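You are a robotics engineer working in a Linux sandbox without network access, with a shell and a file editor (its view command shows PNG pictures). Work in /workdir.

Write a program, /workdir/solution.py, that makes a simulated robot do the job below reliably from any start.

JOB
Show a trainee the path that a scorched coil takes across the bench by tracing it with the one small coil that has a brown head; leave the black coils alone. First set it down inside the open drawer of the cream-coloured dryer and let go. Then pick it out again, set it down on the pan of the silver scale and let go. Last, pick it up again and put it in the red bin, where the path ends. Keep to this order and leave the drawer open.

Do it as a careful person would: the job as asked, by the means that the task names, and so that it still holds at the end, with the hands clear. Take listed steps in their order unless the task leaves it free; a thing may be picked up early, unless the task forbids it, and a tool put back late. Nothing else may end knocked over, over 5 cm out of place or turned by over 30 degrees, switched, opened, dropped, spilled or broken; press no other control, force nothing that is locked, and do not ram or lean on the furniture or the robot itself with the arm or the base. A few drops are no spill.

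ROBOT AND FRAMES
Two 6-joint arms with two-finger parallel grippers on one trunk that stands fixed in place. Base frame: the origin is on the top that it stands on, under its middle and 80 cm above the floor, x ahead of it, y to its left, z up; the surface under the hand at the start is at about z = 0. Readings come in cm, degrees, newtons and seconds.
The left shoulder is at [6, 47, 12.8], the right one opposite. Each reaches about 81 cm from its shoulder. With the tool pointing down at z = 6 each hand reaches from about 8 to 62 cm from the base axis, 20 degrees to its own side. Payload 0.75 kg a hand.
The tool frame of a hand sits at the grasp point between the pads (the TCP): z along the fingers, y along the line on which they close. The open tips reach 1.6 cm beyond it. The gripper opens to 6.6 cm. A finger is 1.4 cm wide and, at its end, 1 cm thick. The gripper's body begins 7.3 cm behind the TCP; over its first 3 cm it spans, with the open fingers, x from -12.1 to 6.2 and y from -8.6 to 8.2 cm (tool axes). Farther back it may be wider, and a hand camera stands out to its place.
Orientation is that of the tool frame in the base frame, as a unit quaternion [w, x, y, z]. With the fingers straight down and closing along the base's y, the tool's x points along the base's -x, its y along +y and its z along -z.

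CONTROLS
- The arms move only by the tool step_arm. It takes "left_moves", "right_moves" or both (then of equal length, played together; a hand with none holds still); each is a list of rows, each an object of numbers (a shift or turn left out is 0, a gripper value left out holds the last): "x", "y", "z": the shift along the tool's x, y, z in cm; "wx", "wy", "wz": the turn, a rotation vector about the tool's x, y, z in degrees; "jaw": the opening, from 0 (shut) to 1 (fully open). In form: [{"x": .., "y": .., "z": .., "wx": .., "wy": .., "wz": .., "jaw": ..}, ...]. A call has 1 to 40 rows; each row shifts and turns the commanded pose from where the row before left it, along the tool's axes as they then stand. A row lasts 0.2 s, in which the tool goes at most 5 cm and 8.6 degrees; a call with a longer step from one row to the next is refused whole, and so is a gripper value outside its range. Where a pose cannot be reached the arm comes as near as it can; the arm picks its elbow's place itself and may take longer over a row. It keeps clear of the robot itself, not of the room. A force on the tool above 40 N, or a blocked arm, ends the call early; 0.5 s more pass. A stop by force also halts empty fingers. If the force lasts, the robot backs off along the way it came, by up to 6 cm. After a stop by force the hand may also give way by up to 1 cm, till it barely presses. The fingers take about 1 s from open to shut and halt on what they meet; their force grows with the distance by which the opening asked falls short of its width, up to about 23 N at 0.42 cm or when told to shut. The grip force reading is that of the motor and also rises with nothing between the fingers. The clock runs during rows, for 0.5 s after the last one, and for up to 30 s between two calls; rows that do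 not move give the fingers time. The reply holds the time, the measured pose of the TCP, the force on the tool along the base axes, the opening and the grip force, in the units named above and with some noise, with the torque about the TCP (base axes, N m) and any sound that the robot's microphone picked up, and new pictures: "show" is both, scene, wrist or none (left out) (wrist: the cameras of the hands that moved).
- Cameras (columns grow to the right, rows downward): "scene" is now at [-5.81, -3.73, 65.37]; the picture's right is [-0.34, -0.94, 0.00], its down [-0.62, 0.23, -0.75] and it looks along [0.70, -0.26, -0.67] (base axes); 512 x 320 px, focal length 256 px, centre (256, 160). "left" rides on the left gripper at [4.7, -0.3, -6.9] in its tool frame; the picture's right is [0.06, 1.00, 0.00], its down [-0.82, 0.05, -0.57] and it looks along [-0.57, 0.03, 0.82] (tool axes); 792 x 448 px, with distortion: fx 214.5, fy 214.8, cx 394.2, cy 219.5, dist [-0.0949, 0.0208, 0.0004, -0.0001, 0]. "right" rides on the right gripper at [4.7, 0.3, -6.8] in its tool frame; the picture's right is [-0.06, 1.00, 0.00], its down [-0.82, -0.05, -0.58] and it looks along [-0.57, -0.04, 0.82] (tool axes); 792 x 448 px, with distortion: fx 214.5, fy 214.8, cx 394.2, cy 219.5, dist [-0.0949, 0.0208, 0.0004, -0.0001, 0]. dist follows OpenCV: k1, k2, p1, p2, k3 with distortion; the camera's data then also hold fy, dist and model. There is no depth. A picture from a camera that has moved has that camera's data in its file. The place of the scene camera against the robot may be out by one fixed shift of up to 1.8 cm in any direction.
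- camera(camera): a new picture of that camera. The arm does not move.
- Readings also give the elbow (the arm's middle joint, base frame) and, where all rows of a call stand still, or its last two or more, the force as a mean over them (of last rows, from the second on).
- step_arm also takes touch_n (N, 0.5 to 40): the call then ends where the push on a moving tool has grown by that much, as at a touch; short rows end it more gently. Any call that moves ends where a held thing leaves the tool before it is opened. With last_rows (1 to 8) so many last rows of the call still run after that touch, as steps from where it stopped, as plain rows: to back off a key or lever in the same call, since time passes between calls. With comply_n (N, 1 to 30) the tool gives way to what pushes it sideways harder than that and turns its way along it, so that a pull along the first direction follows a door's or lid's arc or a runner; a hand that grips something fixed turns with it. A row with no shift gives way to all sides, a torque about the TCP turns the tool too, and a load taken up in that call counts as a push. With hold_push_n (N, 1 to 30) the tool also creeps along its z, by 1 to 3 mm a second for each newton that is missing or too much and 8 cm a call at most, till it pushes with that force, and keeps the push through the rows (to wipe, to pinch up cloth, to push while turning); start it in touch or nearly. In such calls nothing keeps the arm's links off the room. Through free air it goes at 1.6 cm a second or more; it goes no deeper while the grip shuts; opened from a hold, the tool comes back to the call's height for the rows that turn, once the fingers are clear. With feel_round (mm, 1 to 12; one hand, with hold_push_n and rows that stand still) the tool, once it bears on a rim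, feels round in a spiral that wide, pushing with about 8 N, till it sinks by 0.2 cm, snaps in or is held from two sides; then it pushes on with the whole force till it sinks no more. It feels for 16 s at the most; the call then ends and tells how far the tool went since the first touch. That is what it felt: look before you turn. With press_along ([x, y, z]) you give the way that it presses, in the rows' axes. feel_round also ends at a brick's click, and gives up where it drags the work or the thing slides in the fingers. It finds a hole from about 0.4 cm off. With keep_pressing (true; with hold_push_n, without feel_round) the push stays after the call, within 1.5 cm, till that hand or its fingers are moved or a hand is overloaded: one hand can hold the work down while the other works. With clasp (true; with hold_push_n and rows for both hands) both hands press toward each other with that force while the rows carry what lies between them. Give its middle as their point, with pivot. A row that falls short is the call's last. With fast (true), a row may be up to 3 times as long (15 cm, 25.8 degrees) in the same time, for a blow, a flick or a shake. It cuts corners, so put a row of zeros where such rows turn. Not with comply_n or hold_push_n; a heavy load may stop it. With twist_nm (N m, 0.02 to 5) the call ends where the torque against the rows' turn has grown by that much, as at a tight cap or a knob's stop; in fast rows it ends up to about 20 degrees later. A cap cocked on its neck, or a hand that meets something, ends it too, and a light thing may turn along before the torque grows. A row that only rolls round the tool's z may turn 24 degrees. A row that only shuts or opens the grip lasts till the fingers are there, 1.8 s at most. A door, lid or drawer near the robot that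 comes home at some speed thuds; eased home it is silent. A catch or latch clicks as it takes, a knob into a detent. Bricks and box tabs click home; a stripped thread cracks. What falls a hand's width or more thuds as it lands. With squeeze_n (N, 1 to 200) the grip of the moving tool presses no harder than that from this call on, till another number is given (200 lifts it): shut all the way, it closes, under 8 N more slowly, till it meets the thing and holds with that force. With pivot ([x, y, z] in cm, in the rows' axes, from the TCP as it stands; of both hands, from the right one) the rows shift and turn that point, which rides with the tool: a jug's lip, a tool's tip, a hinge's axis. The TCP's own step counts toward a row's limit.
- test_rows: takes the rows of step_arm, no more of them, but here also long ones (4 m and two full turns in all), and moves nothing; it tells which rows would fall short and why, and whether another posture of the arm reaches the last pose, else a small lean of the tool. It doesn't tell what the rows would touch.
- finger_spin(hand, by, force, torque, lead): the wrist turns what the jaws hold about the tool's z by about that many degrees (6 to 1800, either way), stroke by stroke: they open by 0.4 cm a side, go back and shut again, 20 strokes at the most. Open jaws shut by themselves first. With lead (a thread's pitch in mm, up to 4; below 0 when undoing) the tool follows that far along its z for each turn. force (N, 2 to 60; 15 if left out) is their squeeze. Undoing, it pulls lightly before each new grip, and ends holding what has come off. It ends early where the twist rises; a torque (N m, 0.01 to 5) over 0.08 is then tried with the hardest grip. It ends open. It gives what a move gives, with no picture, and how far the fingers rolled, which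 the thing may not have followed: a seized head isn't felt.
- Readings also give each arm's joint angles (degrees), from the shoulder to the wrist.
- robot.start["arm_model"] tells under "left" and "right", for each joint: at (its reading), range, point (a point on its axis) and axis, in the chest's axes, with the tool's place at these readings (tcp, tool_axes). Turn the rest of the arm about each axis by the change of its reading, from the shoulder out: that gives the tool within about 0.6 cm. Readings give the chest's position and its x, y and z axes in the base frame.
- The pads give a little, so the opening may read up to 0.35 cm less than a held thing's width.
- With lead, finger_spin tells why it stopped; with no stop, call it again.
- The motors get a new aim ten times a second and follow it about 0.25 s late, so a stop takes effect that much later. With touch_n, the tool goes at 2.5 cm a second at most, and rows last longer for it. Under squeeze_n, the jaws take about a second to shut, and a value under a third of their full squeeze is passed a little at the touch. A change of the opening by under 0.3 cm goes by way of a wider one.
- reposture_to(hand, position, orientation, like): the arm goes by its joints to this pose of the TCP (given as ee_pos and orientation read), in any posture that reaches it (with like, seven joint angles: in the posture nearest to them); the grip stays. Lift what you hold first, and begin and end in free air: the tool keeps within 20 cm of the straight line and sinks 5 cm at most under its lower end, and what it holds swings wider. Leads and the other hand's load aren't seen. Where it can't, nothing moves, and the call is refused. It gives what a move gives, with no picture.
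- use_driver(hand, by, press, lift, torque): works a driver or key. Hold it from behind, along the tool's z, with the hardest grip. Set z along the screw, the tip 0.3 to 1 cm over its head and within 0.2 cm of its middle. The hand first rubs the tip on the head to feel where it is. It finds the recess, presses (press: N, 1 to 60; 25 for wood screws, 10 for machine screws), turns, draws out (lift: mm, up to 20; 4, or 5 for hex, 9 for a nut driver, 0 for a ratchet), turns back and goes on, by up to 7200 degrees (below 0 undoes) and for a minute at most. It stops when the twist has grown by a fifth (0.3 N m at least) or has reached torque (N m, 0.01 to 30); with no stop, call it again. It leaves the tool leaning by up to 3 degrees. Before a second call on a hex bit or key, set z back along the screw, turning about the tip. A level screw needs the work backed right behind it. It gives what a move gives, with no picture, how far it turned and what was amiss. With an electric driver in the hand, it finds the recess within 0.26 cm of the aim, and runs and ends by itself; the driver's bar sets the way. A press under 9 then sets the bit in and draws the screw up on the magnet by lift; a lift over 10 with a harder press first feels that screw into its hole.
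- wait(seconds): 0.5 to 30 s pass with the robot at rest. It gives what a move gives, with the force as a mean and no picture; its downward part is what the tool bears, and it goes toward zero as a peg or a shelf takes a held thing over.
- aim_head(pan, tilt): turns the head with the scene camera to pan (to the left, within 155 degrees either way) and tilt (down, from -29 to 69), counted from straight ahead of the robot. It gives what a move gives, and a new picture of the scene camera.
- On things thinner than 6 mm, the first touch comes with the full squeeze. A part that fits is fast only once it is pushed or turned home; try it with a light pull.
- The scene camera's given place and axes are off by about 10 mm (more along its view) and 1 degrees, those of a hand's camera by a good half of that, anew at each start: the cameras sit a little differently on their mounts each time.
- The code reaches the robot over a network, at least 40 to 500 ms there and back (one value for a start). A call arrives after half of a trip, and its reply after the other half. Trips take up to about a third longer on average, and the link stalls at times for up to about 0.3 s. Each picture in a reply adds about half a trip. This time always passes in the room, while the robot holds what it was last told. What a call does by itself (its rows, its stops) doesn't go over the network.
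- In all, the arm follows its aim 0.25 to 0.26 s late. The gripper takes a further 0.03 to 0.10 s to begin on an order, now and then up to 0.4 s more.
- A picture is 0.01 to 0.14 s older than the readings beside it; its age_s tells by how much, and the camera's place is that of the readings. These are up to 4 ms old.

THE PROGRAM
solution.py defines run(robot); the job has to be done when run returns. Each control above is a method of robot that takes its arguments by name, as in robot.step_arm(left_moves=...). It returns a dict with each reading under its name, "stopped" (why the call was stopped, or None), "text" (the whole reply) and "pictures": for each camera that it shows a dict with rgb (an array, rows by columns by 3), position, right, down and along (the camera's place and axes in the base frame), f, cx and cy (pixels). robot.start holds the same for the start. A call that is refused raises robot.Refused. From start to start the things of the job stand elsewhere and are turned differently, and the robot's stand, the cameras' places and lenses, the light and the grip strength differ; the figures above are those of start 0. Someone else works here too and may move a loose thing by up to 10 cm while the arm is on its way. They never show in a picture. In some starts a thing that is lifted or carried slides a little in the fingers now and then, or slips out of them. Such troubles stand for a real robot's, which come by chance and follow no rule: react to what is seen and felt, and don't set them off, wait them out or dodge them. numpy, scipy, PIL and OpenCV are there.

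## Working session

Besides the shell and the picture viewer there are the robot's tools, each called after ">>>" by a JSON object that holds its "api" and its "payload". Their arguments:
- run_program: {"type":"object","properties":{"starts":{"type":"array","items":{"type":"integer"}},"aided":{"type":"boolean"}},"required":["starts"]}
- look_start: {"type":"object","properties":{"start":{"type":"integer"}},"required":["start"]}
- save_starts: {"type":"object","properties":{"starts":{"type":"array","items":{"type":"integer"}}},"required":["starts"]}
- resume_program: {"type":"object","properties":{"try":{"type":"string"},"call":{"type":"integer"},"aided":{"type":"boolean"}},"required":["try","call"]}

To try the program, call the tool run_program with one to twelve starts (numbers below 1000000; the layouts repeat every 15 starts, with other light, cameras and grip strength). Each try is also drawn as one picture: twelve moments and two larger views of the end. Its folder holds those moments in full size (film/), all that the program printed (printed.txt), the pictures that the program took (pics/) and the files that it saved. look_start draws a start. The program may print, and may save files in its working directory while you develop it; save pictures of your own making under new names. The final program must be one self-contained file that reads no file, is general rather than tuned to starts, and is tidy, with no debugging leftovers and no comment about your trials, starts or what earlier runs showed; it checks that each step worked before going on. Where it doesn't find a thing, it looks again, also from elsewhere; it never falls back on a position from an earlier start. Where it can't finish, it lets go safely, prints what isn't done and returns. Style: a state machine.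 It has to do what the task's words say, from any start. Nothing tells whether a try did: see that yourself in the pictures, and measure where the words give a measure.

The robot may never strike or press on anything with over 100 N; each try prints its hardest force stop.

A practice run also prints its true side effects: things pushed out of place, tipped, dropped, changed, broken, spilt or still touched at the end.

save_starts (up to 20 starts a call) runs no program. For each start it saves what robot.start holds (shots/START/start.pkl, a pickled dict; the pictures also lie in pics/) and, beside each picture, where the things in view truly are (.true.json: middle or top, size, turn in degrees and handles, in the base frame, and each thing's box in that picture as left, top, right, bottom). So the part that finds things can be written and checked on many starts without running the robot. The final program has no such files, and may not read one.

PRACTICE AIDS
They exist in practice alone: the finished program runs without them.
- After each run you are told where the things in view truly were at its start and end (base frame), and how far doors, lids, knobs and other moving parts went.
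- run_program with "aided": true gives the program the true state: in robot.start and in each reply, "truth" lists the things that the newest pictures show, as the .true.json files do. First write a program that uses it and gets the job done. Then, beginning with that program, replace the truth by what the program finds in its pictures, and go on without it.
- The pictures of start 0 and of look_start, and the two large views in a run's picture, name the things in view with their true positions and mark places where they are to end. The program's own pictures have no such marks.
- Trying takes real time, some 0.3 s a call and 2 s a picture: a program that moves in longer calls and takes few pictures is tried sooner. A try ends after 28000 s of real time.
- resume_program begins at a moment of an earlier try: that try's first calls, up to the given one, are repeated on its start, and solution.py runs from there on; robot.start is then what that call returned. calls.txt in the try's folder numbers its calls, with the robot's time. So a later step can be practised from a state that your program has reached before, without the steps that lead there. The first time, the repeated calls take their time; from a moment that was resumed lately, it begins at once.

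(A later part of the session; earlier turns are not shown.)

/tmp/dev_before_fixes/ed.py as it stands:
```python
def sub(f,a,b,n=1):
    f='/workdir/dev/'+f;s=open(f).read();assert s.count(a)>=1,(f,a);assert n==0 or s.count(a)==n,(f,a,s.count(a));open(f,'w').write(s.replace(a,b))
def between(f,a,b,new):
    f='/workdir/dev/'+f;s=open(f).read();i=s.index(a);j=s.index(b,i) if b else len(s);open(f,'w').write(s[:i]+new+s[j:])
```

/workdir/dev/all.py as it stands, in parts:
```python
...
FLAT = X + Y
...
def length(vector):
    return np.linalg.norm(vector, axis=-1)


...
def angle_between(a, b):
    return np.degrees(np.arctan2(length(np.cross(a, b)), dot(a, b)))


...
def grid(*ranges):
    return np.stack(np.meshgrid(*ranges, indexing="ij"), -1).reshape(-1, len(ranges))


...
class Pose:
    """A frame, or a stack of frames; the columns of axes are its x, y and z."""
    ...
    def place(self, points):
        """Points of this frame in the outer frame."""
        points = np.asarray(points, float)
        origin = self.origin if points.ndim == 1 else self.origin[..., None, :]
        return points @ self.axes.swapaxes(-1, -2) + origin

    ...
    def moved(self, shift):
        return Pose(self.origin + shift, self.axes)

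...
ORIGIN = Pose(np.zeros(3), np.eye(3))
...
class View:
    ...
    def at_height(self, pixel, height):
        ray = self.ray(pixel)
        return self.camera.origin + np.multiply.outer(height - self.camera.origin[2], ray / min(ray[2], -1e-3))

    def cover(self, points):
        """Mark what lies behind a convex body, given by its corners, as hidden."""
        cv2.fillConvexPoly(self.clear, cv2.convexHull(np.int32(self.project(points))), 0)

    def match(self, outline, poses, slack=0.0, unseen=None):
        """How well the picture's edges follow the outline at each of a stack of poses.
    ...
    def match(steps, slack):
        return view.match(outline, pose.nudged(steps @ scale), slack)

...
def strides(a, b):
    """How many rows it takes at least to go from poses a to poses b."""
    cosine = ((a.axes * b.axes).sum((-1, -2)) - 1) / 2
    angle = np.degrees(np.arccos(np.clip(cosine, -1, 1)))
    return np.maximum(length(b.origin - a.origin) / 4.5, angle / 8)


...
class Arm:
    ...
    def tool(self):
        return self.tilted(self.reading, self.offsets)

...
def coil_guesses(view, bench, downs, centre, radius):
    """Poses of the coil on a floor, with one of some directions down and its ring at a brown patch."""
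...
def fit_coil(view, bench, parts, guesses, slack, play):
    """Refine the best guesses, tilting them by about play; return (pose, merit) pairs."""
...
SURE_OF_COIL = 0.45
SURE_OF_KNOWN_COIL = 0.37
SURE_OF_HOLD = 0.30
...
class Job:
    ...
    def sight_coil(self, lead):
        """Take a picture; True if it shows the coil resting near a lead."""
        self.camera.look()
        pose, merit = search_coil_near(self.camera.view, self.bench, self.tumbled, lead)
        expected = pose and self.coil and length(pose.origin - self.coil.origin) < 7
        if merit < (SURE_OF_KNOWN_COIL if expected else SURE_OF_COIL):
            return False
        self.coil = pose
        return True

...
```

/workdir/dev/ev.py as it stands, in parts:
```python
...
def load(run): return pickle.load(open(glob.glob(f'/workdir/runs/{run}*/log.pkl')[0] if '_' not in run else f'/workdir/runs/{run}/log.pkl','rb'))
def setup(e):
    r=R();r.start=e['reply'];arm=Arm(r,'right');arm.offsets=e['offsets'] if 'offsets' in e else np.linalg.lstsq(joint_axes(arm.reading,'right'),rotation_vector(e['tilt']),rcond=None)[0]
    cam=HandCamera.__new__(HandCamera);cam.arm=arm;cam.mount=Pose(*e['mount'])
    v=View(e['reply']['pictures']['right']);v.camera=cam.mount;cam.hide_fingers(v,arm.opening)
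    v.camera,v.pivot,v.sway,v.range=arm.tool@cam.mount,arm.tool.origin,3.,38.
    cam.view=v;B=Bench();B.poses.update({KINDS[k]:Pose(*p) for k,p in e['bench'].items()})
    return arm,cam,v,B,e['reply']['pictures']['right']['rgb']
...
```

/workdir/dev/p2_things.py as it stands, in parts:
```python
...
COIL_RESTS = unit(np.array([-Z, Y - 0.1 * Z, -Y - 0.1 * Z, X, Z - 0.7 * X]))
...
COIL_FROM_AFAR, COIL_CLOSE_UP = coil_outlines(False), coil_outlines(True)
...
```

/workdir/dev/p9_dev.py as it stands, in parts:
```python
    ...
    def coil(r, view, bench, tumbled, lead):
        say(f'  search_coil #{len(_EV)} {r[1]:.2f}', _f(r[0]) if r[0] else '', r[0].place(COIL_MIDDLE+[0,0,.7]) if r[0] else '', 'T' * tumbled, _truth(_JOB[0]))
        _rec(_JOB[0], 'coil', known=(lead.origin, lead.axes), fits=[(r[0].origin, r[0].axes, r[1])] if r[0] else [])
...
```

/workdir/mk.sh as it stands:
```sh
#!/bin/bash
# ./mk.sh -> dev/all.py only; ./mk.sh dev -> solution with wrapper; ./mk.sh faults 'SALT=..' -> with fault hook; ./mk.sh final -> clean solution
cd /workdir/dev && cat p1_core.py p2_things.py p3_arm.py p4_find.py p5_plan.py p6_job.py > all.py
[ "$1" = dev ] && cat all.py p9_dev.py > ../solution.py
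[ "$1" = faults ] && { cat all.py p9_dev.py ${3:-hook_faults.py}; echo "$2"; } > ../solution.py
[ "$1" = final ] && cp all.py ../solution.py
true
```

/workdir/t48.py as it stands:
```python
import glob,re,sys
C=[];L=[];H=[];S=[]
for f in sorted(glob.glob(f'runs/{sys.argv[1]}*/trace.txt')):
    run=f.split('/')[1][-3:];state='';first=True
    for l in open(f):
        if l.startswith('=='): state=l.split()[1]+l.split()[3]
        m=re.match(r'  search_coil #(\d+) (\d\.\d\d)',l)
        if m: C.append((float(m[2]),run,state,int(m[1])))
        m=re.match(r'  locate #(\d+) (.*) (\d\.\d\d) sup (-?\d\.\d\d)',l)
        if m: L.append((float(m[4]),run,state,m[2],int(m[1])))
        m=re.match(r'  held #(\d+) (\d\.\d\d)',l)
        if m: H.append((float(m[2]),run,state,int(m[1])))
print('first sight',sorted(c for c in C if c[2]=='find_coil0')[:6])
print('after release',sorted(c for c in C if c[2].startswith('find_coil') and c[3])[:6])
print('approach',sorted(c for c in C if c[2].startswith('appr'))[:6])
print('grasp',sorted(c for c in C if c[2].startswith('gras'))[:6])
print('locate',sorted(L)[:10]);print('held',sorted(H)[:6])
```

```bash
cd /workdir && cat dev/ev.py | head -50
```

```text
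import sys,time;sys.path.insert(0,'/workdir/dev')
from vis import *
from all import *
from util import tile
np.set_printoptions(precision=1,suppress=True,linewidth=170)
KINDS={k.name:k for k in (*STATIONS,*OBSTACLES,ROBOT)}
class R: pass
COIL_OUTLINE=np.vstack(COIL_CLOSE_UP)
def load(run): return pickle.load(open(glob.glob(f'/workdir/runs/{run}*/log.pkl')[0] if '_' not in run else f'/workdir/runs/{run}/log.pkl','rb'))
def setup(e):
    r=R();r.start=e['reply'];arm=Arm(r,'right');arm.offsets=e['offsets'] if 'offsets' in e else np.linalg.lstsq(joint_axes(arm.reading,'right'),rotation_vector(e['tilt']),rcond=None)[0]
    cam=HandCamera.__new__(HandCamera);cam.arm=arm;cam.mount=Pose(*e['mount'])
    v=View(e['reply']['pictures']['right']);v.camera=cam.mount;cam.hide_fingers(v,arm.opening)
    v.camera,v.pivot,v.sway,v.range=arm.tool@cam.mount,arm.tool.origin,3.,38.
    cam.view=v;B=Bench();B.poses.update({KINDS[k]:Pose(*p) for k,p in e['bench'].items()})
    return arm,cam,v,B,e['reply']['pictures']['right']['rgb']
def show(e,k=1,gain=1):
    arm,cam,v,B,rgb=setup(e);rgb=np.uint8(np.clip(rgb*float(gain),0,255));im=None;t=e['what']
    if e['what']=='coil':
        for i,f in enumerate(e['fits'][:1]): im=draw(v,rgb,COIL_OUTLINE,Pose(*f[:2]),k,im)
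        t+=' '+' '.join(f'{f[2]:.2f}' for f in e['fits'])
    elif e['what']=='held':
        im=draw(v,rgb,COIL_OUTLINE,arm.tool@Pose(*e['fit'][:2]),k);t+=f" {e['fit'][2]:.2f}"
    else:
        im=draw(v,rgb,KINDS[e['station']].outline,Pose(*e['fit'][:2]),k);t+=f" {e['fit'][2]:.2f}"
    if im is None: im=cv2.resize(rgb[:,:,::-1],None,fx=k,fy=k)
    return label(im,f"t{e['reply']['time']} "+t)
if __name__=='__main__':
    L=load(sys.argv[1]);E=L['events']
    if len(sys.argv)==2:
        for i,e in enumerate(E): print(i,e['what'],e['reply']['time'])
    else:
        idx=[int(a) for a in sys.argv[2:]]
        tile([show(E[i]) for i in idx],2,'m1')
```

```bash
cd /workdir && cat > t49.py <<'E'
import sys;sys.path.insert(0,'dev')
from ev import *
from multiprocessing import Pool
def job(f):
    run=f.split('/')[1];out=[]
    E=load(run)['events']
    for i,e in enumerate(E):
        if e['what']=='held' or (e['what']=='coil' and i not in (0,1,9,19,29)): continue
        arm,cam,v,B,rgb=setup(e)
        if e['what']=='coil':
            if not e['fits']: continue
            p=Pose(*e['fits'][0][:2])
        else:
            if E[i-1]['what']!='held' or i%10!=6: continue
            p=arm.tool@Pose(*E[i-1]['fit'][:2])
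        v.cover(p.place(grid([-5.5,2],[-2,2],[-6.5,2.5])))
        c=v.at_height(np.array([396,200.]),3)
        lead=ORIGIN.moved(c*FLAT+5.3*Z)
        r=[]
        for downs,play in [(COIL_RESTS[:3],1.5),(COIL_RESTS,2)]:
            g=list(coil_guesses(v,B,downs,lead.origin,28))
            fits=fit_coil(v,B,COIL_CLOSE_UP,g,4.5,play)
            r.append(max(fits,key=lambda x:x[1]) if fits else (ORIGIN,0))
        out.append((round(r[0][1],2),round(r[1][1],2),run,i,np.round(r[0][0].origin).tolist(),round(float(angle_between(r[0][0].axes[:,2],Z)))))
    return out
with Pool(2) as P: R=sum(P.map(job,sorted(glob.glob('runs/01[26]*/log.pkl')),1),[])
print(len(R))
for k in (0,1):
    print(np.percentile([r[k] for r in R],[50,75,90,97,100]))
    for r in sorted(R,key=lambda r:-r[k])[:8]: print('  ',r)
E
time python t49.py; python t48.py 012 | head -2
```

```text
first sight []
after release []multiprocessing.pool.RemoteTraceback: 
"""
Traceback (most recent call last):
  File "/workdir/t49.py", line 9, in job
    arm,cam,v,B,rgb=setup(e)
                    ~~~~~^^^
  File "/workdir/dev/ev.py", line 15, in setup
    cam.view=v;B=Bench();B.poses.update({KINDS[k]:Pose(*p) for k,p in e['bench'].items()})
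                                         ~~~~~^^^
KeyError: 'clear part of the bench'
"""

The above exception was the direct cause of the following exception:

Traceback (most recent call last):
  File "/workdir/t49.py", line 26, in <module>
    with Pool(2) as P: R=sum(P.map(job,sorted(glob.glob('runs/01[26]*/log.pkl')),1),[])
                             ~~~~~^^^^^^^^^^^^^^^^^^^^^^^^^^^^^^^^^^^^^^^^^^^^^^^^^
KeyError: 'clear part of the bench'

real	3m3.678s
user	5m40.179s
sys	0m3.162s
```

```bash
cd /workdir && sed -i 's/(\*STATIONS,\*OBSTACLES,ROBOT)/(*STATIONS,*OBSTACLES,ROBOT,CLEARING)/' dev/ev.py && time python t49.py
```

```text
192
[0.  0.  0.3 0.4 0.5]
   (np.float64(0.47), np.float64(0.47), '012_start110', 29, [26.0, 34.0, 6.0], 4)
   (np.float64(0.46), np.float64(0.47), '016_start140', 29, [27.0, 36.0, 5.0], 4)
   (np.float64(0.41), 0, '012_start106', 6, [25.0, -51.0, 1.0], 77)
   (np.float64(0.4), np.float64(0.41), '016_start141', 9, [50.0, -59.0, 5.0], 6)
   (np.float64(0.39), np.float64(0.4), '012_start117', 9, [68.0, -59.0, 15.0], 80)
   (np.float64(0.39), 0, '016_start147', 1, [42.0, -51.0, 12.0], 78)
   (np.float64(0.38), np.float64(0.38), '016_start136', 9, [50.0, -59.0, 5.0], 8)
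   (np.float64(0.37), np.float64(0.39), '012_start106', 9, [50.0, -60.0, 5.0], 8)
[0.  0.  0.3 0.4 0.5]
   (np.float64(0.47), np.float64(0.47), '012_start110', 29, [26.0, 34.0, 6.0], 4)
   (np.float64(0.46), np.float64(0.47), '016_start140', 29, [27.0, 36.0, 5.0], 4)
   (0, np.float64(0.42), '012_start109', 1, [0.0, 0.0, 0.0], 0)
   (np.float64(0.4), np.float64(0.41), '016_start141', 9, [50.0, -59.0, 5.0], 6)
   (np.float64(0.39), np.float64(0.4), '012_start117', 9, [68.0, -59.0, 15.0], 80)
   (np.float64(0.37), np.float64(0.4), '016_start142', 0, [32.0, 9.0, 1.0], 85)
   (np.float64(0.37), np.float64(0.39), '012_start106', 9, [50.0, -60.0, 5.0], 8)
   (np.float64(0.38), np.float64(0.38), '016_start136', 9, [50.0, -59.0, 5.0], 8)
real	5m41.432s
user	10m21.288s
sys	0m4.569s
```

```bash
cd /workdir && cat > /tmp/e.py <<'E'
from ed import *
sub('p6_job.py','''        expected = pose and self.coil and length(pose.origin - self.coil.origin) < 7
        if merit < (SURE_OF_KNOWN_COIL if expected else SURE_OF_COIL):
            return False
''','''        if not pose:
            return False
        expected = strides(pose, lead) < 2 or (self.coil and length(pose.origin - self.coil.origin) < 7)
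        if merit < (SURE_OF_EXPECTED_COIL if expected else SURE_OF_COIL):
            return False
''')
sub('p6_job.py','SURE_OF_KNOWN_COIL = 0.37','SURE_OF_EXPECTED_COIL = 0.37')
E
grep -c SURE_OF_KNOWN_COIL dev/p6_job.py; PYTHONPATH=dev python /tmp/e.py; ./mk.sh dev; grep -n "SURE_OF" dev/all.py; python -m pyflakes dev/all.py 2>&1 | head; awk 'length>120' dev/all.py | wc -l
```

```text
2
1034:SURE_OF_COIL = 0.45
1035:SURE_OF_EXPECTED_COIL = 0.37
1036:SURE_OF_HOLD = 0.30
1037:SURE_OF_THING = 0.40
1102:            if match > SURE_OF_THING - 0.04 * missing * (self.surveys - 1):
1298:        if merit < (SURE_OF_EXPECTED_COIL if expected else SURE_OF_COIL):
1317:        if slid and match > SURE_OF_HOLD:
1326:        if self.camera.view.support(self.station.outline, pose) < SURE_OF_THING:
python3.13: No module named pyflakes
0
```

```bash
cd /workdir && cat > t50.py <<'E'
import glob,re,sys
for f in sorted(glob.glob(f'runs/{sys.argv[1]}*/trace.txt')):
    run=f.split('/')[1][-3:];state='';out=[];peak={}
    for l in open(f):
        if l.startswith('=='): state=l.split()[1][:4]+l.split()[3]
        m=re.match(r'  hold (\S+) (\S+) cost (\S+) .* -> (\S+) tilt (\S+)',l)
        if m and state.startswith('appr'): out.append(f'w{m[1]}/{m[2]} {m[3]}>{m[4]} t{m[5]}')
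        m=re.match(r'      step .* F \[(.*?)\]',l)
        if m:
            z=float(m[1].split(',')[2]);peak[state]=max(peak.get(state,0),z)
    print(run,' | '.join(out),'  peak Fz',{k:v for k,v in peak.items() if k[:4] in('gras','set_','appr') and v>14})
E
python t50.py 016
```

```text
135 w0.6/3.8 0.8>0.1 t0 | w0.6/3.8 0.0>0.3 t0 | w0.6/3.8 0.2>0.2 t0   peak Fz {'set_0': 14.1}
136 w0.6/3.8 1.4>0.6 t0 | w0.6/3.8 0.3>0.0 t0 | w0.6/3.8 0.0>0.0 t0   peak Fz {'set_0': 14.6, 'set_1': 14.6}
137 w0.6/3.8 0.6>0.1 t0 | w0.6/3.8 0.0>0.0 t0 | w0.6/3.8 0.0>0.0 t0   peak Fz {'set_0': 14.4}
138 w0.6/3.8 0.6>0.0 t0 | w0.6/3.8 0.0>0.0 t0 | w0.6/3.8 0.1>1.5 t0   peak Fz {}
139 w0.6/3.8 0.5>0.0 t0 | w0.6/3.8 0.0>0.0 t0 | w0.6/3.8 0.1>0.8 t0   peak Fz {}
140 w0.6/3.8 1.0>0.1 t0 | w0.6/3.8 0.0>0.0 t0 | w0.6/3.8 0.0>0.0 t0   peak Fz {}
141 w0.6/3.8 0.8>0.6 t0 | w0.6/3.8 0.3>0.1 t0 | w0.6/3.8 0.4>0.4 t0   peak Fz {}
142 w0.6/3.8 0.2>0.0 t0 | w0.6/3.8 0.0>0.0 t0 | w0.6/3.8 0.0>0.5 t0   peak Fz {}
143 w0.6/3.8 1.1>0.1 t0 | w0.6/3.8 0.0>0.0 t0 | w0.6/3.8 0.0>0.6 t0   peak Fz {}
144 w0.6/3.8 1.0>0.1 t0 | w0.6/3.8 0.0>0.4 t0 | w0.6/3.8 0.4>1.0 t0   peak Fz {}
147 w0.6/3.8 3.0>0.0 t0 | w0.6/3.8 0.0>0.0 t0 | w0.6/3.8 0.0>0.5 t0   peak Fz {}
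148 w0.6/3.8 0.1>0.1 t0 | w0.6/3.8 0.0>0.0 t0 | w0.6/3.8 0.0>0.3 t0   peak Fz {}
```

```bash
cd /workdir && ./mk.sh faults 'SALT, DROPS, SHIFT = 2, 1, False' && python -c "import ast;ast.parse(open('solution.py').read())" && tail -1 solution.py
```

```text
SALT, DROPS, SHIFT = 2, 1, False
```

>>> {"api": "run_program", "payload": {"starts": [150,151,152,154,155,156,157,158,162,163], "aided": true}}

```text
start 150: the program ran to its end; ended at 629 s after 193 calls; force stops 0; side effects: none; picture: runs/017_start150/film.png
truly, at the start (base frame, cm): coil part middle [29.2, -22.0, 3.4], turned 73.0 degrees; dryer drawer tray top [35.0, -49.0, 3.0], turned -90.0 degrees; parts scale pan top [60.6, -25.5, 1.8], turned -90.0 degrees; reject bin middle [46.9, 0.5, 2.5], turned -138.0 degrees; coil part middle [38.4, 48.8, 14.2], turned -92.0 degrees; coil part middle [47.2, 48.6, 14.2], turned -91.0 degrees; coil part middle [47.1, 42.5, 14.2], turned -91.0 degrees; coil part middle [47.3, 54.7, 14.2], turned -91.0 degrees; coil part middle [29.5, 42.9, 14.2], turned -91.0 degrees; coil part middle [38.2, 36.6, 14.2], turned -91.0 degrees; coil part middle [29.7, 55.0, 14.2], turned -91.0 degrees; coil part middle [38.7, 61.0, 14.2], turned -91.0 degrees; coil part middle [47.0, 36.5, 14.2], turned -91.0 degrees; coil part middle [47.4, 60.9, 14.2], turned -91.0 degrees; dryer power switch middle [48.0, -40.5, 15.6], turned to 0.0 degrees (shut 0.0, open 90.0); coil part middle [29.8, 61.2, 14.2], turned -90.0 degrees
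truly, at the end (base frame, cm): coil part middle [47.4, 1.0, 3.8], turned 146.0 degrees; parts scale pan top [60.6, -25.5, 1.8], turned -90.0 degrees; reject bin middle [46.9, 0.5, 2.5], turned -138.0 degrees; coil part middle [38.4, 48.8, 14.2], turned -92.0 degrees; coil part middle [47.2, 48.6, 14.2], turned -91.0 degrees; coil part middle [47.1, 42.5, 14.2], turned -91.0 degrees; coil part middle [47.3, 54.7, 14.2], turned -91.0 degrees; coil part middle [29.5, 42.9, 14.2], turned -91.0 degrees; coil part middle [38.2, 36.6, 14.2], turned -91.0 degrees; coil part middle [29.7, 55.0, 14.2], turned -91.0 degrees; coil part middle [38.7, 61.0, 14.2], turned -91.0 degrees; coil part middle [47.0, 36.5, 14.2], turned -91.0 degrees; coil part middle [47.4, 60.9, 14.2], turned -91.0 degrees; coil part middle [29.8, 61.2, 14.2], turned -90.0 degrees; rework tray middle [45.0, 48.5, 6.0], turned -91.0 degrees; dryer heat switch middle [48.0, -49.0, 15.6], turned to 0.0 degrees (shut 0.0, open 90.0)
truly, parts that move: dryer power switch turns from 0 (shut) to 90 (open) degrees: 0 at the start, 0 to 0 on the way, 0 at the end; dryer drawer slides from 0 (shut) to 160 (open) mm: 160 at the start, 159.2 to 160 on the way, 159.3 at the end; dryer heat switch turns from 0 (shut) to 90 (open) degrees: 0 at the start, 0 to 0 on the way, 0 at the end; dryer start button slides from 0 (shut) to 4 (open) mm: -0 at the start, -0 to -0 on the way, -0 at the end; parts scale tare button slides from 0 (shut) to 2 (open) mm: -0 at the start, -0 to -0 on the way, -0 at the end; press ram slides from 0 (shut) to 31 (open) mm: -0 at the start, -0 to -0 on the way, -0 at the end; press lever turns from 0 (shut) to 65 (open) degrees: -0 at the start, -0 to -0 on the way, -0 at the end
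HOOK drops {1: 0.7}
The coil is in its place at the dryer's drawer
A move ended early: hook slip
The coil is not in the hand
The coil is in its place at the scale
The coil is in its place at the red bin
The path is traced
clea surv find chec appr gras carr set_ find chec appr gras carr reco lost find comb park surv find chec appr gras carr set_ find chec appr gras carr set_ find chec fini | 628.7 s, real 1423

start 151: the program ran to its end; ended at 486 s after 166 calls; force stops 0; side effects: none; picture: runs/017_start151/film.png
truly, at the start (base frame, cm): coil part middle [1.7, -31.0, 3.4], turned 66.0 degrees; dryer drawer tray top [35.0, -49.0, 3.0], turned -90.0 degrees; parts scale pan top [33.5, -25.5, 1.8], turned -90.0 degrees; reject bin middle [22.7, -7.5, 2.5], turned 58.0 degrees; coil part middle [38.4, 48.8, 14.2], turned -92.0 degrees; coil part middle [47.2, 48.6, 14.2], turned -91.0 degrees; coil part middle [47.1, 42.5, 14.2], turned -91.0 degrees; coil part middle [47.3, 54.7, 14.2], turned -91.0 degrees; coil part middle [38.2, 36.6, 14.2], turned -91.0 degrees; coil part middle [29.5, 42.9, 14.2], turned -91.0 degrees; coil part middle [29.7, 55.0, 14.2], turned -91.0 degrees; coil part middle [47.0, 36.5, 14.2], turned -91.0 degrees; coil part middle [38.7, 61.0, 14.2], turned -91.0 degrees; coil part middle [47.4, 60.9, 14.2], turned -91.0 degrees; coil part middle [29.8, 61.2, 14.2], turned -90.0 degrees; dryer power switch middle [48.0, -40.5, 15.6], turned to 0.0 degrees (shut 0.0, open 90.0)
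truly, at the end (base frame, cm): coil part middle [23.1, -7.2, 3.8], turned -32.0 degrees; dryer drawer tray top [35.1, -49.0, 3.0], turned -90.0 degrees; parts scale pan top [33.5, -25.5, 1.8], turned -90.0 degrees; reject bin middle [22.7, -7.5, 2.5], turned 58.0 degrees; coil part middle [38.4, 48.8, 14.2], turned -92.0 degrees; coil part middle [47.2, 48.6, 14.2], turned -91.0 degrees; coil part middle [47.1, 42.5, 14.2], turned -91.0 degrees; coil part middle [47.3, 54.7, 14.2], turned -91.0 degrees; coil part middle [38.2, 36.6, 14.2], turned -91.0 degrees; coil part middle [29.5, 42.9, 14.2], turned -91.0 degrees; coil part middle [29.7, 55.0, 14.2], turned -91.0 degrees; coil part middle [38.7, 61.0, 14.2], turned -91.0 degrees; coil part middle [47.0, 36.5, 14.2], turned -91.0 degrees; coil part middle [47.4, 60.9, 14.2], turned -91.0 degrees; coil part middle [29.8, 61.2, 14.2], turned -90.0 degrees; rework tray middle [45.0, 48.5, 6.0], turned -91.0 degrees
truly, parts that move: dryer power switch turns from 0 (shut) to 90 (open) degrees: 0 at the start, 0 to 0 on the way, 0 at the end; parts scale tare button slides from 0 (shut) to 2 (open) mm: -0 at the start, -0 to -0 on the way, -0 at the end; dryer drawer slides from 0 (shut) to 160 (open) mm: 160 at the start, 158.8 to 160 on the way, 158.8 at the end; dryer heat switch turns from 0 (shut) to 90 (open) degrees: 0 at the start, 0 to 0 on the way, 0 at the end; dryer start button slides from 0 (shut) to 4 (open) mm: -0 at the start, -0 to -0 on the way, -0 at the end; press lever turns from 0 (shut) to 65 (open) degrees: -0 at the start, -0 to -0 on the way, -0 at the end
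HOOK drops {0: 0.47}
A move ended early: hook slip
The coil is not in the hand
The coil is in its place at the dryer's drawer
The coil is in its place at the scale
The coil is in its place at the red bin
The path is traced
clea surv find chec appr gras carr reco lost find comb chec appr gras carr set_ find chec appr gras carr set_ find chec appr gras carr set_ find chec fini | 486.2 s, real 1131

start 152: the program ran to its end; ended at 411 s after 94 calls; force stops 0; side effects: none; picture: runs/017_start152/film.png
truly, at the start (base frame, cm): coil part middle [0.8, -31.4, 3.4], turned 79.0 degrees; dryer drawer tray top [35.0, -49.0, 3.0], turned -90.0 degrees; parts scale pan top [38.6, -25.5, 1.8], turned -90.0 degrees; reject bin middle [13.8, -12.3, 2.5], turned -120.0 degrees; coil part middle [38.4, 48.8, 14.2], turned -92.0 degrees; coil part middle [47.2, 48.6, 14.2], turned -91.0 degrees; coil part middle [47.1, 42.5, 14.2], turned -91.0 degrees; coil part middle [47.3, 54.7, 14.2], turned -91.0 degrees; coil part middle [38.2, 36.6, 14.2], turned -91.0 degrees; coil part middle [29.7, 55.0, 14.2], turned -91.0 degrees; coil part middle [38.7, 61.0, 14.2], turned -91.0 degrees; rework tray middle [45.0, 48.5, 6.0], turned -91.0 degrees; coil part middle [47.0, 36.5, 14.2], turned -91.0 degrees; coil part middle [47.4, 60.9, 14.2], turned -91.0 degrees; coil part middle [29.8, 61.2, 14.2], turned -90.0 degrees; coil part middle [38.4, 74.0, 14.2], turned -90.0 degrees
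truly, at the end (base frame, cm): coil part middle [27.6, -29.2, 3.0], turned -177.0 degrees; dryer drawer tray top [35.0, -49.0, 3.0], turned -90.0 degrees; parts scale pan top [38.6, -25.5, 1.8], turned -90.0 degrees; reject bin middle [13.8, -12.3, 2.5], turned -120.0 degrees; coil part middle [38.4, 48.8, 14.2], turned -92.0 degrees; coil part middle [47.2, 48.6, 14.2], turned -91.0 degrees; coil part middle [47.1, 42.5, 14.2], turned -91.0 degrees; coil part middle [47.3, 54.7, 14.2], turned -91.0 degrees; coil part middle [29.5, 42.9, 14.2], turned -91.0 degrees; coil part middle [38.2, 36.6, 14.2], turned -91.0 degrees; coil part middle [29.7, 55.0, 14.2], turned -91.0 degrees; coil part middle [38.7, 61.0, 14.2], turned -91.0 degrees; rework tray middle [45.0, 48.5, 6.0], turned -91.0 degrees; coil part middle [47.0, 36.5, 14.2], turned -91.0 degrees; coil part middle [47.4, 60.9, 14.2], turned -91.0 degrees; coil part middle [29.8, 61.2, 14.2], turned -90.0 degrees
truly, parts that move: dryer heat switch turns from 0 (shut) to 90 (open) degrees: 0 at the start, 0 to 0 on the way, 0 at the end; parts scale tare button slides from 0 (shut) to 2 (open) mm: -0 at the start, -0 to -0 on the way, -0 at the end
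HOOK drops {0: 0.57}
A move ended early: hook slip
The coil is not in the hand
Not done: the coil to the dryer's drawer, the coil to the scale, the coil to the red bin
clea surv find chec appr gras carr reco lost find comb chec appr gras find chec appr appr appr appr appr appr appr appr find chec give | 411.0 s, real 1048

start 154: the program ran to its end; ended at 341 s after 61 calls; force stops 0; side effects: none; picture: runs/017_start154/film.png
truly, at the start (base frame, cm): coil part middle [8.0, -16.7, 3.4], turned 132.0 degrees; dryer drawer tray top [35.0, -34.0, 3.0], turned -90.0 degrees; parts scale pan top [33.1, -10.5, 1.8], turned -90.0 degrees; reject bin middle [8.4, 17.1, 2.5], turned -22.0 degrees; coil part middle [38.2, 51.6, 14.2], turned -91.0 degrees; coil part middle [47.0, 51.5, 14.2], turned -91.0 degrees; coil part middle [47.1, 57.5, 14.2], turned -91.0 degrees; coil part middle [29.6, 57.9, 14.2], turned -91.0 degrees; coil part middle [38.4, 63.8, 14.2], turned -92.0 degrees; press ram middle [28.5, 33.0, 16.8], slid to -0.0 (shut 0.0, open 3.1); coil part middle [47.2, 63.6, 14.2], turned -91.0 degrees; press lever middle [29.9, 29.0, 27.8], turned to -0.0 degrees (shut 0.0, open 65.0); rework tray middle [45.0, 63.5, 6.0], turned -91.0 degrees; dryer start button middle [48.0, -42.5, 14.6], slid to -0.0 (shut 0.0, open 0.4); coil part middle [47.3, 69.7, 14.2], turned -91.0 degrees; coil part middle [29.7, 70.0, 14.2], turned -91.0 degrees
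truly, at the end (base frame, cm): coil part middle [21.4, -39.7, 0.7], turned 39.0 degrees; dryer drawer tray top [35.0, -34.0, 3.0], turned -90.0 degrees; parts scale pan top [33.1, -10.5, 1.8], turned -90.0 degrees; reject bin middle [8.4, 17.1, 2.5], turned -22.0 degrees; coil part middle [38.2, 51.6, 14.2], turned -91.0 degrees; coil part middle [47.0, 51.5, 14.2], turned -91.0 degrees; coil part middle [47.1, 57.5, 14.2], turned -91.0 degrees; coil part middle [29.6, 57.9, 14.2], turned -91.0 degrees; coil part middle [38.4, 63.8, 14.2], turned -92.0 degrees; press ram middle [28.5, 33.0, 16.8], slid to -0.0 (shut 0.0, open 3.1); coil part middle [47.2, 63.6, 14.2], turned -91.0 degrees; press lever middle [29.9, 29.0, 27.8], turned to -0.0 degrees (shut 0.0, open 65.0); rework tray middle [45.0, 63.5, 6.0], turned -91.0 degrees; coil part middle [47.3, 69.7, 14.2], turned -91.0 degrees; coil part middle [29.7, 70.0, 14.2], turned -91.0 degrees; dryer drawer middle [30.5, -34.0, 4.9], slid to 16.0 (shut 0.0, open 16.0)
truly, parts that move: press ram slides from 0 (shut) to 31 (open) mm: -0 at the start, -0 to -0 on the way, -0 at the end; press lever turns from 0 (shut) to 65 (open) degrees: -0 at the start, -0 to -0 on the way, -0 at the end; dryer start button slides from 0 (shut) to 4 (open) mm: -0 at the start, -0 to -0 on the way, -0 at the end; parts scale tare button slides from 0 (shut) to 2 (open) mm: -0 at the start, -0 to -0 on the way, -0 at the end; dryer drawer slides from 0 (shut) to 160 (open) mm: 160 at the start, 160 to 160 on the way, 160 at the end
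HOOK drops {0: 0.61}
A move ended early: hook slip
The coil is not in the hand
There is no room for the hand at the coil
There is no room for the hand at the coil
There is no room for the hand at the coil
There is no room for the hand at the coil
There is no room for the hand at the coil
There is no room for the hand at the coil
There is no room for the hand at the coil
There is no room for the hand at the coil
There is no room for the hand at the coil
Not done: the coil to the dryer's drawer, the coil to the scale, the coil to the red bin
clea surv find chec appr gras carr reco lost find comb chec appr find chec appr find chec appr find chec appr find chec appr find chec appr find chec appr find chec appr find chec appr give | 340.7 s, real 965

start 155: the program ran to its end; ended at 528 s after 184 calls; force stops 0; side effects: none; picture: runs/017_start155/film.png
truly, at the start (base frame, cm): coil part middle [21.5, -35.3, 3.4], turned 46.0 degrees; dryer drawer tray top [35.0, -54.0, 3.0], turned -90.0 degrees; parts scale pan top [41.8, -20.7, 1.8], turned -90.0 degrees; reject bin middle [19.7, -0.9, 2.5], turned -83.0 degrees; coil part middle [38.4, 43.8, 14.2], turned -92.0 degrees; coil part middle [47.3, 49.7, 14.2], turned -91.0 degrees; coil part middle [38.7, 56.0, 14.2], turned -91.0 degrees; coil part middle [47.2, 43.6, 14.2], turned -91.0 degrees; coil part middle [29.7, 50.0, 14.2], turned -91.0 degrees; coil part middle [47.4, 55.9, 14.2], turned -91.0 degrees; coil part middle [47.1, 37.5, 14.2], turned -91.0 degrees; coil part middle [29.8, 56.2, 14.2], turned -90.0 degrees; coil part middle [29.5, 37.9, 14.2], turned -91.0 degrees; rework tray middle [45.0, 43.5, 6.0], turned -91.0 degrees; coil part middle [38.2, 31.6,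 14.2], turned -91.0 degrees; coil part middle [47.0, 31.5, 14.2], turned -91.0 degrees
truly, at the end (base frame, cm): coil part middle [20.0, -0.1, 3.8], turned -8.0 degrees; dryer drawer tray top [35.0, -54.0, 3.0], turned -90.0 degrees; parts scale pan top [41.8, -20.7, 1.8], turned -90.0 degrees; reject bin middle [19.7, -0.9, 2.5], turned -83.0 degrees; coil part middle [38.4, 43.8, 14.2], turned -92.0 degrees; coil part middle [47.3, 49.7, 14.2], turned -91.0 degrees; coil part middle [38.7, 56.0, 14.2], turned -91.0 degrees; coil part middle [47.2, 43.6, 14.2], turned -91.0 degrees; coil part middle [29.7, 50.0, 14.2], turned -91.0 degrees; coil part middle [47.4, 55.9, 14.2], turned -91.0 degrees; coil part middle [47.1, 37.5, 14.2], turned -91.0 degrees; coil part middle [29.8, 56.2, 14.2], turned -90.0 degrees; coil part middle [29.5, 37.9, 14.2], turned -91.0 degrees; coil part middle [38.2, 31.6, 14.2], turned -91.0 degrees; rework tray middle [45.0, 43.5, 6.0], turned -91.0 degrees; coil part middle [47.0, 31.5, 14.2], turned -91.0 degrees
truly, parts that move: parts scale tare button slides from 0 (shut) to 2 (open) mm: -0 at the start, -0 to -0 on the way, -0 at the end; dryer power switch turns from 0 (shut) to 90 (open) degrees: 0 at the start, 0 to 0 on the way, 0 at the end; dryer drawer slides from 0 (shut) to 160 (open) mm: 160 at the start, 159.2 to 160 on the way, 160 at the end; dryer heat switch turns from 0 (shut) to 90 (open) degrees: 0 at the start, 0 to 0 on the way, 0 at the end; dryer start button slides from 0 (shut) to 4 (open) mm: -0 at the start, -0 to -0 on the way, -0 at the end; press lever turns from 0 (shut) to 65 (open) degrees: -0 at the start, -0 to -0 on the way, -0 at the end; press ram slides from 0 (shut) to 31 (open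) mm: -0 at the start, -0 to -0 on the way, -0 at the end
HOOK drops {0: 0.68}
A move ended early: hook slip
The coil is not in the hand
The coil is in its place at the dryer's drawer
The coil is in its place at the scale
The coil is in its place at the red bin
The path is traced
clea surv find chec appr gras carr reco lost find comb chec appr gras carr set_ carr set_ carr set_ find chec appr gras carr set_ find chec appr gras carr set_ find chec fini | 528.3 s, real 1220

start 156: the program ran to its end; ended at 707 s after 247 calls; force stops 0; side effects: none; picture: runs/017_start156/film.png
truly, at the start (base frame, cm): coil part middle [19.1, -32.4, 3.4], turned -7.0 degrees; dryer drawer tray top [35.0, -49.0, 3.0], turned -90.0 degrees; parts scale pan top [56.7, -25.5, 1.8], turned -90.0 degrees; reject bin middle [53.8, -5.8, 2.5], turned -154.0 degrees; coil part middle [38.4, 48.8, 14.2], turned -92.0 degrees; coil part middle [47.2, 48.6, 14.2], turned -91.0 degrees; coil part middle [47.1, 42.6, 14.2], turned -91.0 degrees; coil part middle [47.3, 54.7, 14.2], turned -91.0 degrees; coil part middle [29.5, 42.9, 14.2], turned -91.0 degrees; coil part middle [38.2, 36.6, 14.2], turned -91.0 degrees; coil part middle [29.7, 55.1, 14.2], turned -91.0 degrees; coil part middle [38.6, 61.0, 14.2], turned -91.0 degrees; rework tray middle [45.0, 48.5, 6.0], turned -91.0 degrees; coil part middle [47.0, 36.5, 14.2], turned -91.0 degrees; coil part middle [47.4, 60.9, 14.2], turned -91.0 degrees; coil part middle [29.8, 61.2, 14.2], turned -90.0 degrees
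truly, at the end (base frame, cm): coil part middle [53.9, -6.3, 2.7], turned 70.0 degrees; dryer drawer tray top [35.1, -49.0, 3.0], turned -90.0 degrees; parts scale pan top [56.7, -25.5, 1.8], turned -90.0 degrees; reject bin middle [53.8, -5.8, 2.5], turned -154.0 degrees; coil part middle [38.4, 48.8, 14.2], turned -92.0 degrees; coil part middle [47.2, 48.6, 14.2], turned -91.0 degrees; coil part middle [47.1, 42.6, 14.2], turned -91.0 degrees; coil part middle [47.3, 54.7, 14.2], turned -91.0 degrees; coil part middle [29.5, 42.9, 14.2], turned -91.0 degrees; coil part middle [38.2, 36.6, 14.2], turned -91.0 degrees; coil part middle [29.7, 55.1, 14.2], turned -91.0 degrees; coil part middle [38.6, 61.0, 14.2], turned -91.0 degrees; rework tray middle [45.0, 48.5, 6.0], turned -91.0 degrees; coil part middle [47.0, 36.5, 14.2], turned -91.0 degrees; coil part middle [47.4, 60.9, 14.2], turned -91.0 degrees; coil part middle [29.8, 61.2, 14.2], turned -90.0 degrees
truly, parts that move: dryer drawer slides from 0 (shut) to 160 (open) mm: 160 at the start, 158.2 to 160 on the way, 158.7 at the end; dryer heat switch turns from 0 (shut) to 90 (open) degrees: 0 at the start, 0 to 0 on the way, 0 at the end; dryer start button slides from 0 (shut) to 4 (open) mm: -0 at the start, -0 to -0 on the way, -0 at the end; dryer power switch turns from 0 (shut) to 90 (open) degrees: 0 at the start, 0 to 0 on the way, 0 at the end; parts scale tare button slides from 0 (shut) to 2 (open) mm: -0 at the start, -0 to -0 on the way, -0 at the end
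HOOK drops {1: 0.89}
The coil is in its place at the dryer's drawer
A move ended early: hook slip
The coil is not in the hand
The coil is in its place at the scale
The coil is in its place at the red bin
The path is traced
clea surv find chec appr gras carr set_ find chec appr gras carr reco lost find comb chec appr gras carr set_ carr set_ find chec appr appr find chec appr gras carr set_ find chec fini | 706.6 s, real 1441

start 157: the program ran to its end; ended at 483 s after 166 calls; force stops 0; side effects: none; picture: runs/017_start157/film.png
truly, at the start (base frame, cm): coil part middle [7.4, -22.2, 3.4], turned 150.0 degrees; dryer drawer tray top [35.0, -49.0, 3.0], turned -90.0 degrees; parts scale pan top [41.8, -17.7, 1.8], turned -90.0 degrees; reject bin middle [36.5, 1.5, 2.5], turned -44.0 degrees; coil part middle [38.4, 48.8, 14.2], turned -92.0 degrees; coil part middle [47.2, 48.6, 14.2], turned -91.0 degrees; coil part middle [47.1, 42.5, 14.2], turned -91.0 degrees; coil part middle [47.3, 54.7, 14.2], turned -91.0 degrees; coil part middle [38.2, 36.6, 14.2], turned -91.0 degrees; coil part middle [29.5, 42.9, 14.2], turned -91.0 degrees; coil part middle [29.7, 55.0, 14.2], turned -91.0 degrees; coil part middle [38.7, 61.0, 14.2], turned -91.0 degrees; coil part middle [47.0, 36.5, 14.2], turned -91.0 degrees; coil part middle [47.4, 60.9, 14.2], turned -91.0 degrees; coil part middle [29.8, 61.2, 14.2], turned -90.0 degrees; rework tray middle [45.0, 48.5, 6.0], turned -91.0 degrees
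truly, at the end (base frame, cm): coil part middle [36.5, 1.8, 3.8], turned -179.0 degrees; dryer drawer tray top [35.0, -49.0, 3.0], turned -90.0 degrees; parts scale pan top [41.8, -17.7, 1.8], turned -90.0 degrees; reject bin middle [36.5, 1.5, 2.5], turned -44.0 degrees; coil part middle [38.4, 48.8, 14.2], turned -92.0 degrees; coil part middle [47.2, 48.6, 14.2], turned -91.0 degrees; coil part middle [47.1, 42.5, 14.2], turned -91.0 degrees; coil part middle [47.3, 54.7, 14.2], turned -91.0 degrees; coil part middle [38.2, 36.6, 14.2], turned -91.0 degrees; coil part middle [29.5, 42.9, 14.2], turned -91.0 degrees; coil part middle [29.7, 55.0, 14.2], turned -91.0 degrees; coil part middle [38.7, 61.0, 14.2], turned -91.0 degrees; coil part middle [47.0, 36.5, 14.2], turned -91.0 degrees; coil part middle [47.4, 60.9, 14.2], turned -91.0 degrees; coil part middle [29.8, 61.2, 14.2], turned -90.0 degrees; rework tray middle [45.0, 48.5, 6.0], turned -91.0 degrees
truly, parts that move: dryer drawer slides from 0 (shut) to 160 (open) mm: 160 at the start, 159.8 to 160 on the way, 159.8 at the end; dryer heat switch turns from 0 (shut) to 90 (open) degrees: 0 at the start, 0 to 0 on the way, 0 at the end; dryer power switch turns from 0 (shut) to 90 (open) degrees: 0 at the start, 0 to 0 on the way, 0 at the end; dryer start button slides from 0 (shut) to 4 (open) mm: -0 at the start, -0 to -0 on the way, -0 at the end; parts scale tare button slides from 0 (shut) to 2 (open) mm: -0 at the start, -0 to -0 on the way, -0 at the end; press lever turns from 0 (shut) to 65 (open) degrees: -0 at the start, -0 to -0 on the way, -0 at the end; press ram slides from 0 (shut) to 31 (open) mm: -0 at the start, -0 to -0 on the way, -0 at the end
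HOOK drops {1: 0.53}
The coil is in its place at the dryer's drawer
A move ended early: hook slip
The coil is not in the hand
The coil is in its place at the scale
The coil is in its place at the red bin
The path is traced
clea surv find chec appr gras carr set_ find chec appr gras carr reco lost find comb chec appr gras carr set_ find chec appr gras carr set_ find chec fini | 483.2 s, real 1127

start 158: the program ran to its end; ended at 483 s after 170 calls; force stops 0; side effects: none; picture: runs/017_start158/film.png
truly, at the start (base frame, cm): coil part middle [10.2, -22.1, 3.4], turned 83.0 degrees; dryer drawer tray top [35.0, -49.0, 3.0], turned -90.0 degrees; parts scale pan top [38.7, -25.5, 1.8], turned -90.0 degrees; reject bin middle [21.6, 4.2, 2.5], turned 169.0 degrees; coil part middle [38.4, 48.8, 14.2], turned -92.0 degrees; coil part middle [47.2, 48.6, 14.2], turned -91.0 degrees; coil part middle [47.1, 42.5, 14.2], turned -91.0 degrees; coil part middle [47.3, 54.7, 14.2], turned -91.0 degrees; coil part middle [29.5, 42.9, 14.2], turned -91.0 degrees; coil part middle [38.2, 36.6, 14.2], turned -91.0 degrees; coil part middle [29.7, 55.0, 14.2], turned -91.0 degrees; coil part middle [47.0, 36.5, 14.2], turned -91.0 degrees; coil part middle [38.7, 61.0, 14.2], turned -91.0 degrees; coil part middle [29.8, 61.2, 14.2], turned -90.0 degrees; rework tray middle [45.0, 48.5, 6.0], turned -91.0 degrees; dryer power switch middle [48.0, -40.5, 15.6], turned to 0.0 degrees (shut 0.0, open 90.0)
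truly, at the end (base frame, cm): coil part middle [22.0, 4.3, 3.8], turned -56.0 degrees; dryer drawer tray top [35.0, -49.0, 3.0], turned -90.0 degrees; parts scale pan top [38.7, -25.5, 1.8], turned -90.0 degrees; reject bin middle [21.6, 4.2, 2.5], turned 169.0 degrees; coil part middle [38.4, 48.8, 14.2], turned -92.0 degrees; coil part middle [47.2, 48.6, 14.2], turned -91.0 degrees; coil part middle [47.1, 42.5, 14.2], turned -91.0 degrees; coil part middle [47.3, 54.7, 14.2], turned -91.0 degrees; coil part middle [29.5, 42.9, 14.2], turned -91.0 degrees; coil part middle [38.2, 36.6, 14.2], turned -91.0 degrees; coil part middle [29.7, 55.0, 14.2], turned -91.0 degrees; coil part middle [38.7, 61.0, 14.2], turned -91.0 degrees; coil part middle [47.0, 36.5, 14.2], turned -91.0 degrees; coil part middle [47.4, 60.9, 14.2], turned -91.0 degrees; coil part middle [29.8, 61.2, 14.2], turned -90.0 degrees; rework tray middle [45.0, 48.5, 6.0], turned -91.0 degrees
truly, parts that move: dryer power switch turns from 0 (shut) to 90 (open) degrees: 0 at the start, 0 to 0 on the way, 0 at the end; dryer heat switch turns from 0 (shut) to 90 (open) degrees: 0 at the start, 0 to 0 on the way, 0 at the end; parts scale tare button slides from 0 (shut) to 2 (open) mm: -0 at the start, -0 to -0 on the way, -0 at the end; dryer drawer slides from 0 (shut) to 160 (open) mm: 160 at the start, 159.5 to 160 on the way, 159.6 at the end; dryer start button slides from 0 (shut) to 4 (open) mm: -0 at the start, -0 to -0 on the way, -0 at the end; press lever turns from 0 (shut) to 65 (open) degrees: -0 at the start, -0 to -0 on the way, -0 at the end; press ram slides from 0 (shut) to 31 (open) mm: -0 at the start, -0 to -0 on the way, -0 at the end
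HOOK drops {1: 0.67}
The coil is in its place at the dryer's drawer
A move ended early: hook slip
The coil is not in the hand
There is no room for the hand at the coil
The coil is in its place at the scale
The coil is in its place at the red bin
The path is traced
clea surv find chec appr gras carr set_ find chec appr gras carr reco lost find comb chec appr find chec appr gras carr set_ find chec appr gras carr set_ find chec fini | 483.1 s, real 1124

start 162: the program ran to its end; ended at 503 s after 213 calls; force stops 0; side effects: none; picture: runs/017_start162/film.png
truly, at the start (base frame, cm): coil part middle [9.4, -31.5, 3.4], turned -117.0 degrees; dryer drawer tray top [35.0, -49.0, 3.0], turned -90.0 degrees; parts scale pan top [27.1, -25.5, 1.8], turned -90.0 degrees; reject bin middle [15.1, 4.6, 2.5], turned 160.0 degrees; coil part middle [38.4, 48.8, 14.2], turned -92.0 degrees; coil part middle [47.2, 48.6, 14.2], turned -91.0 degrees; coil part middle [47.1, 42.5, 14.2], turned -91.0 degrees; coil part middle [47.3, 54.7, 14.2], turned -91.0 degrees; coil part middle [29.5, 42.9, 14.2], turned -91.0 degrees; coil part middle [38.2, 36.6, 14.2], turned -91.0 degrees; coil part middle [29.7, 55.0, 14.2], turned -91.0 degrees; coil part middle [38.7, 61.0, 14.2], turned -91.0 degrees; rework tray middle [45.0, 48.5, 6.0], turned -91.0 degrees; coil part middle [47.0, 36.5, 14.2], turned -91.0 degrees; coil part middle [29.8, 61.2, 14.2], turned -90.0 degrees; coil part middle [38.4, 74.0, 14.2], turned -90.0 degrees
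truly, at the end (base frame, cm): coil part middle [15.1, 4.8, 3.8], turned 11.0 degrees; dryer drawer tray top [35.1, -49.0, 3.0], turned -90.0 degrees; parts scale pan top [27.1, -25.5, 1.8], turned -90.0 degrees; reject bin middle [15.1, 4.6, 2.5], turned 160.0 degrees; coil part middle [38.4, 48.8, 14.2], turned -92.0 degrees; coil part middle [47.2, 48.6, 14.2], turned -91.0 degrees; coil part middle [47.1, 42.5, 14.2], turned -91.0 degrees; coil part middle [47.3, 54.7, 14.2], turned -91.0 degrees; coil part middle [29.5, 42.9, 14.2], turned -91.0 degrees; coil part middle [38.2, 36.6, 14.2], turned -91.0 degrees; coil part middle [29.7, 55.0, 14.2], turned -91.0 degrees; coil part middle [38.7, 61.0, 14.2], turned -91.0 degrees; rework tray middle [45.0, 48.5, 6.0], turned -91.0 degrees; coil part middle [47.0, 36.5, 14.2], turned -91.0 degrees; coil part middle [29.8, 61.2, 14.2], turned -90.0 degrees; dryer heat switch middle [48.0, -49.0, 15.6], turned to 0.0 degrees (shut 0.0, open 90.0)
truly, parts that move: parts scale tare button slides from 0 (shut) to 2 (open) mm: -0 at the start, -0 to -0 on the way, -0 at the end; dryer drawer slides from 0 (shut) to 160 (open) mm: 160 at the start, 158.7 to 160 on the way, 158.9 at the end; dryer heat switch turns from 0 (shut) to 90 (open) degrees: 0 at the start, 0 to 0 on the way, 0 at the end; dryer start button slides from 0 (shut) to 4 (open) mm: -0 at the start, -0 to -0 on the way, -0 at the end; press lever turns from 0 (shut) to 65 (open) degrees: -0 at the start, -0 to -0 on the way, -0 at the end; press ram slides from 0 (shut) to 31 (open) mm: -0 at the start, -0 to -0 on the way, -0 at the end
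HOOK drops {2: 0.08}
The coil is in its place at the dryer's drawer
The coil is in its place at the scale
A move ended early: hook slip
The coil is not in the hand
The coil is in its place at the red bin
The path is traced
clea surv find chec appr gras carr set_ set_ set_ find chec appr gras carr set_ find chec appr gras carr reco lost find comb chec appr gras carr set_ find chec fini | 503.4 s, real 1087

start 163: the program ran to its end; ended at 463 s after 175 calls; force stops 0; side effects: none; picture: runs/017_start163/film.png
truly, at the start (base frame, cm): coil part middle [11.2, -30.0, 3.4], turned 166.0 degrees; dryer drawer tray top [35.0, -49.0, 3.0], turned -90.0 degrees; parts scale pan top [31.7, -25.5, 1.8], turned -90.0 degrees; reject bin middle [23.9, -6.6, 2.5], turned 3.0 degrees; coil part middle [38.4, 48.8, 14.2], turned -92.0 degrees; coil part middle [47.2, 48.6, 14.2], turned -91.0 degrees; coil part middle [47.1, 42.6, 14.2], turned -91.0 degrees; coil part middle [47.3, 54.7, 14.2], turned -91.0 degrees; coil part middle [38.2, 36.6, 14.2], turned -91.0 degrees; coil part middle [29.5, 42.9, 14.2], turned -91.0 degrees; coil part middle [29.7, 55.1, 14.2], turned -91.0 degrees; coil part middle [47.0, 36.5, 14.2], turned -91.0 degrees; coil part middle [38.6, 61.0, 14.2], turned -91.0 degrees; coil part middle [47.4, 60.9, 14.2], turned -91.0 degrees; rework tray middle [45.0, 48.5, 6.0], turned -91.0 degrees; coil part middle [29.8, 61.2, 14.2], turned -90.0 degrees
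truly, at the end (base frame, cm): coil part middle [24.5, -6.1, 3.8], turned -91.0 degrees; dryer drawer tray top [35.4, -49.0, 3.0], turned -90.0 degrees; parts scale pan top [31.7, -25.5, 1.8], turned -90.0 degrees; reject bin middle [23.9, -6.6, 2.5], turned 3.0 degrees; coil part middle [38.4, 48.8, 14.2], turned -92.0 degrees; coil part middle [47.2, 48.6, 14.2], turned -91.0 degrees; coil part middle [47.1, 42.6, 14.2], turned -91.0 degrees; coil part middle [47.3, 54.7, 14.2], turned -91.0 degrees; coil part middle [38.2, 36.6, 14.2], turned -91.0 degrees; coil part middle [29.5, 42.9, 14.2], turned -91.0 degrees; coil part middle [29.7, 55.1, 14.2], turned -91.0 degrees; coil part middle [47.0, 36.5, 14.2], turned -91.0 degrees; coil part middle [38.6, 61.0, 14.2], turned -91.0 degrees; coil part middle [47.4, 60.9, 14.2], turned -91.0 degrees; coil part middle [29.8, 61.2, 14.2], turned -90.0 degrees; rework tray middle [45.0, 48.5, 6.0], turned -91.0 degrees
truly, parts that move: parts scale tare button slides from 0 (shut) to 2 (open) mm: -0 at the start, -0 to -0 on the way, -0 at the end; dryer drawer slides from 0 (shut) to 160 (open) mm: 160 at the start, 155 to 160 on the way, 156.4 at the end; dryer heat switch turns from 0 (shut) to 90 (open) degrees: 0 at the start, 0 to 0 on the way, 0 at the end; dryer power switch turns from 0 (shut) to 90 (open) degrees: 0 at the start, 0 to 0 on the way, 0 at the end; dryer start button slides from 0 (shut) to 4 (open) mm: -0 at the start, -0 to -0 on the way, -0 at the end
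HOOK drops {1: 0.07}
The coil is in its place at the dryer's drawer
A move ended early: hook slip
The coil is not in the hand
The coil is in its place at the scale
The coil is in its place at the red bin
The path is traced
clea surv find chec appr gras carr set_ find chec appr gras carr reco lost find comb chec appr gras carr set_ find chec appr gras carr set_ find chec fini | 462.7 s, real 1126
```

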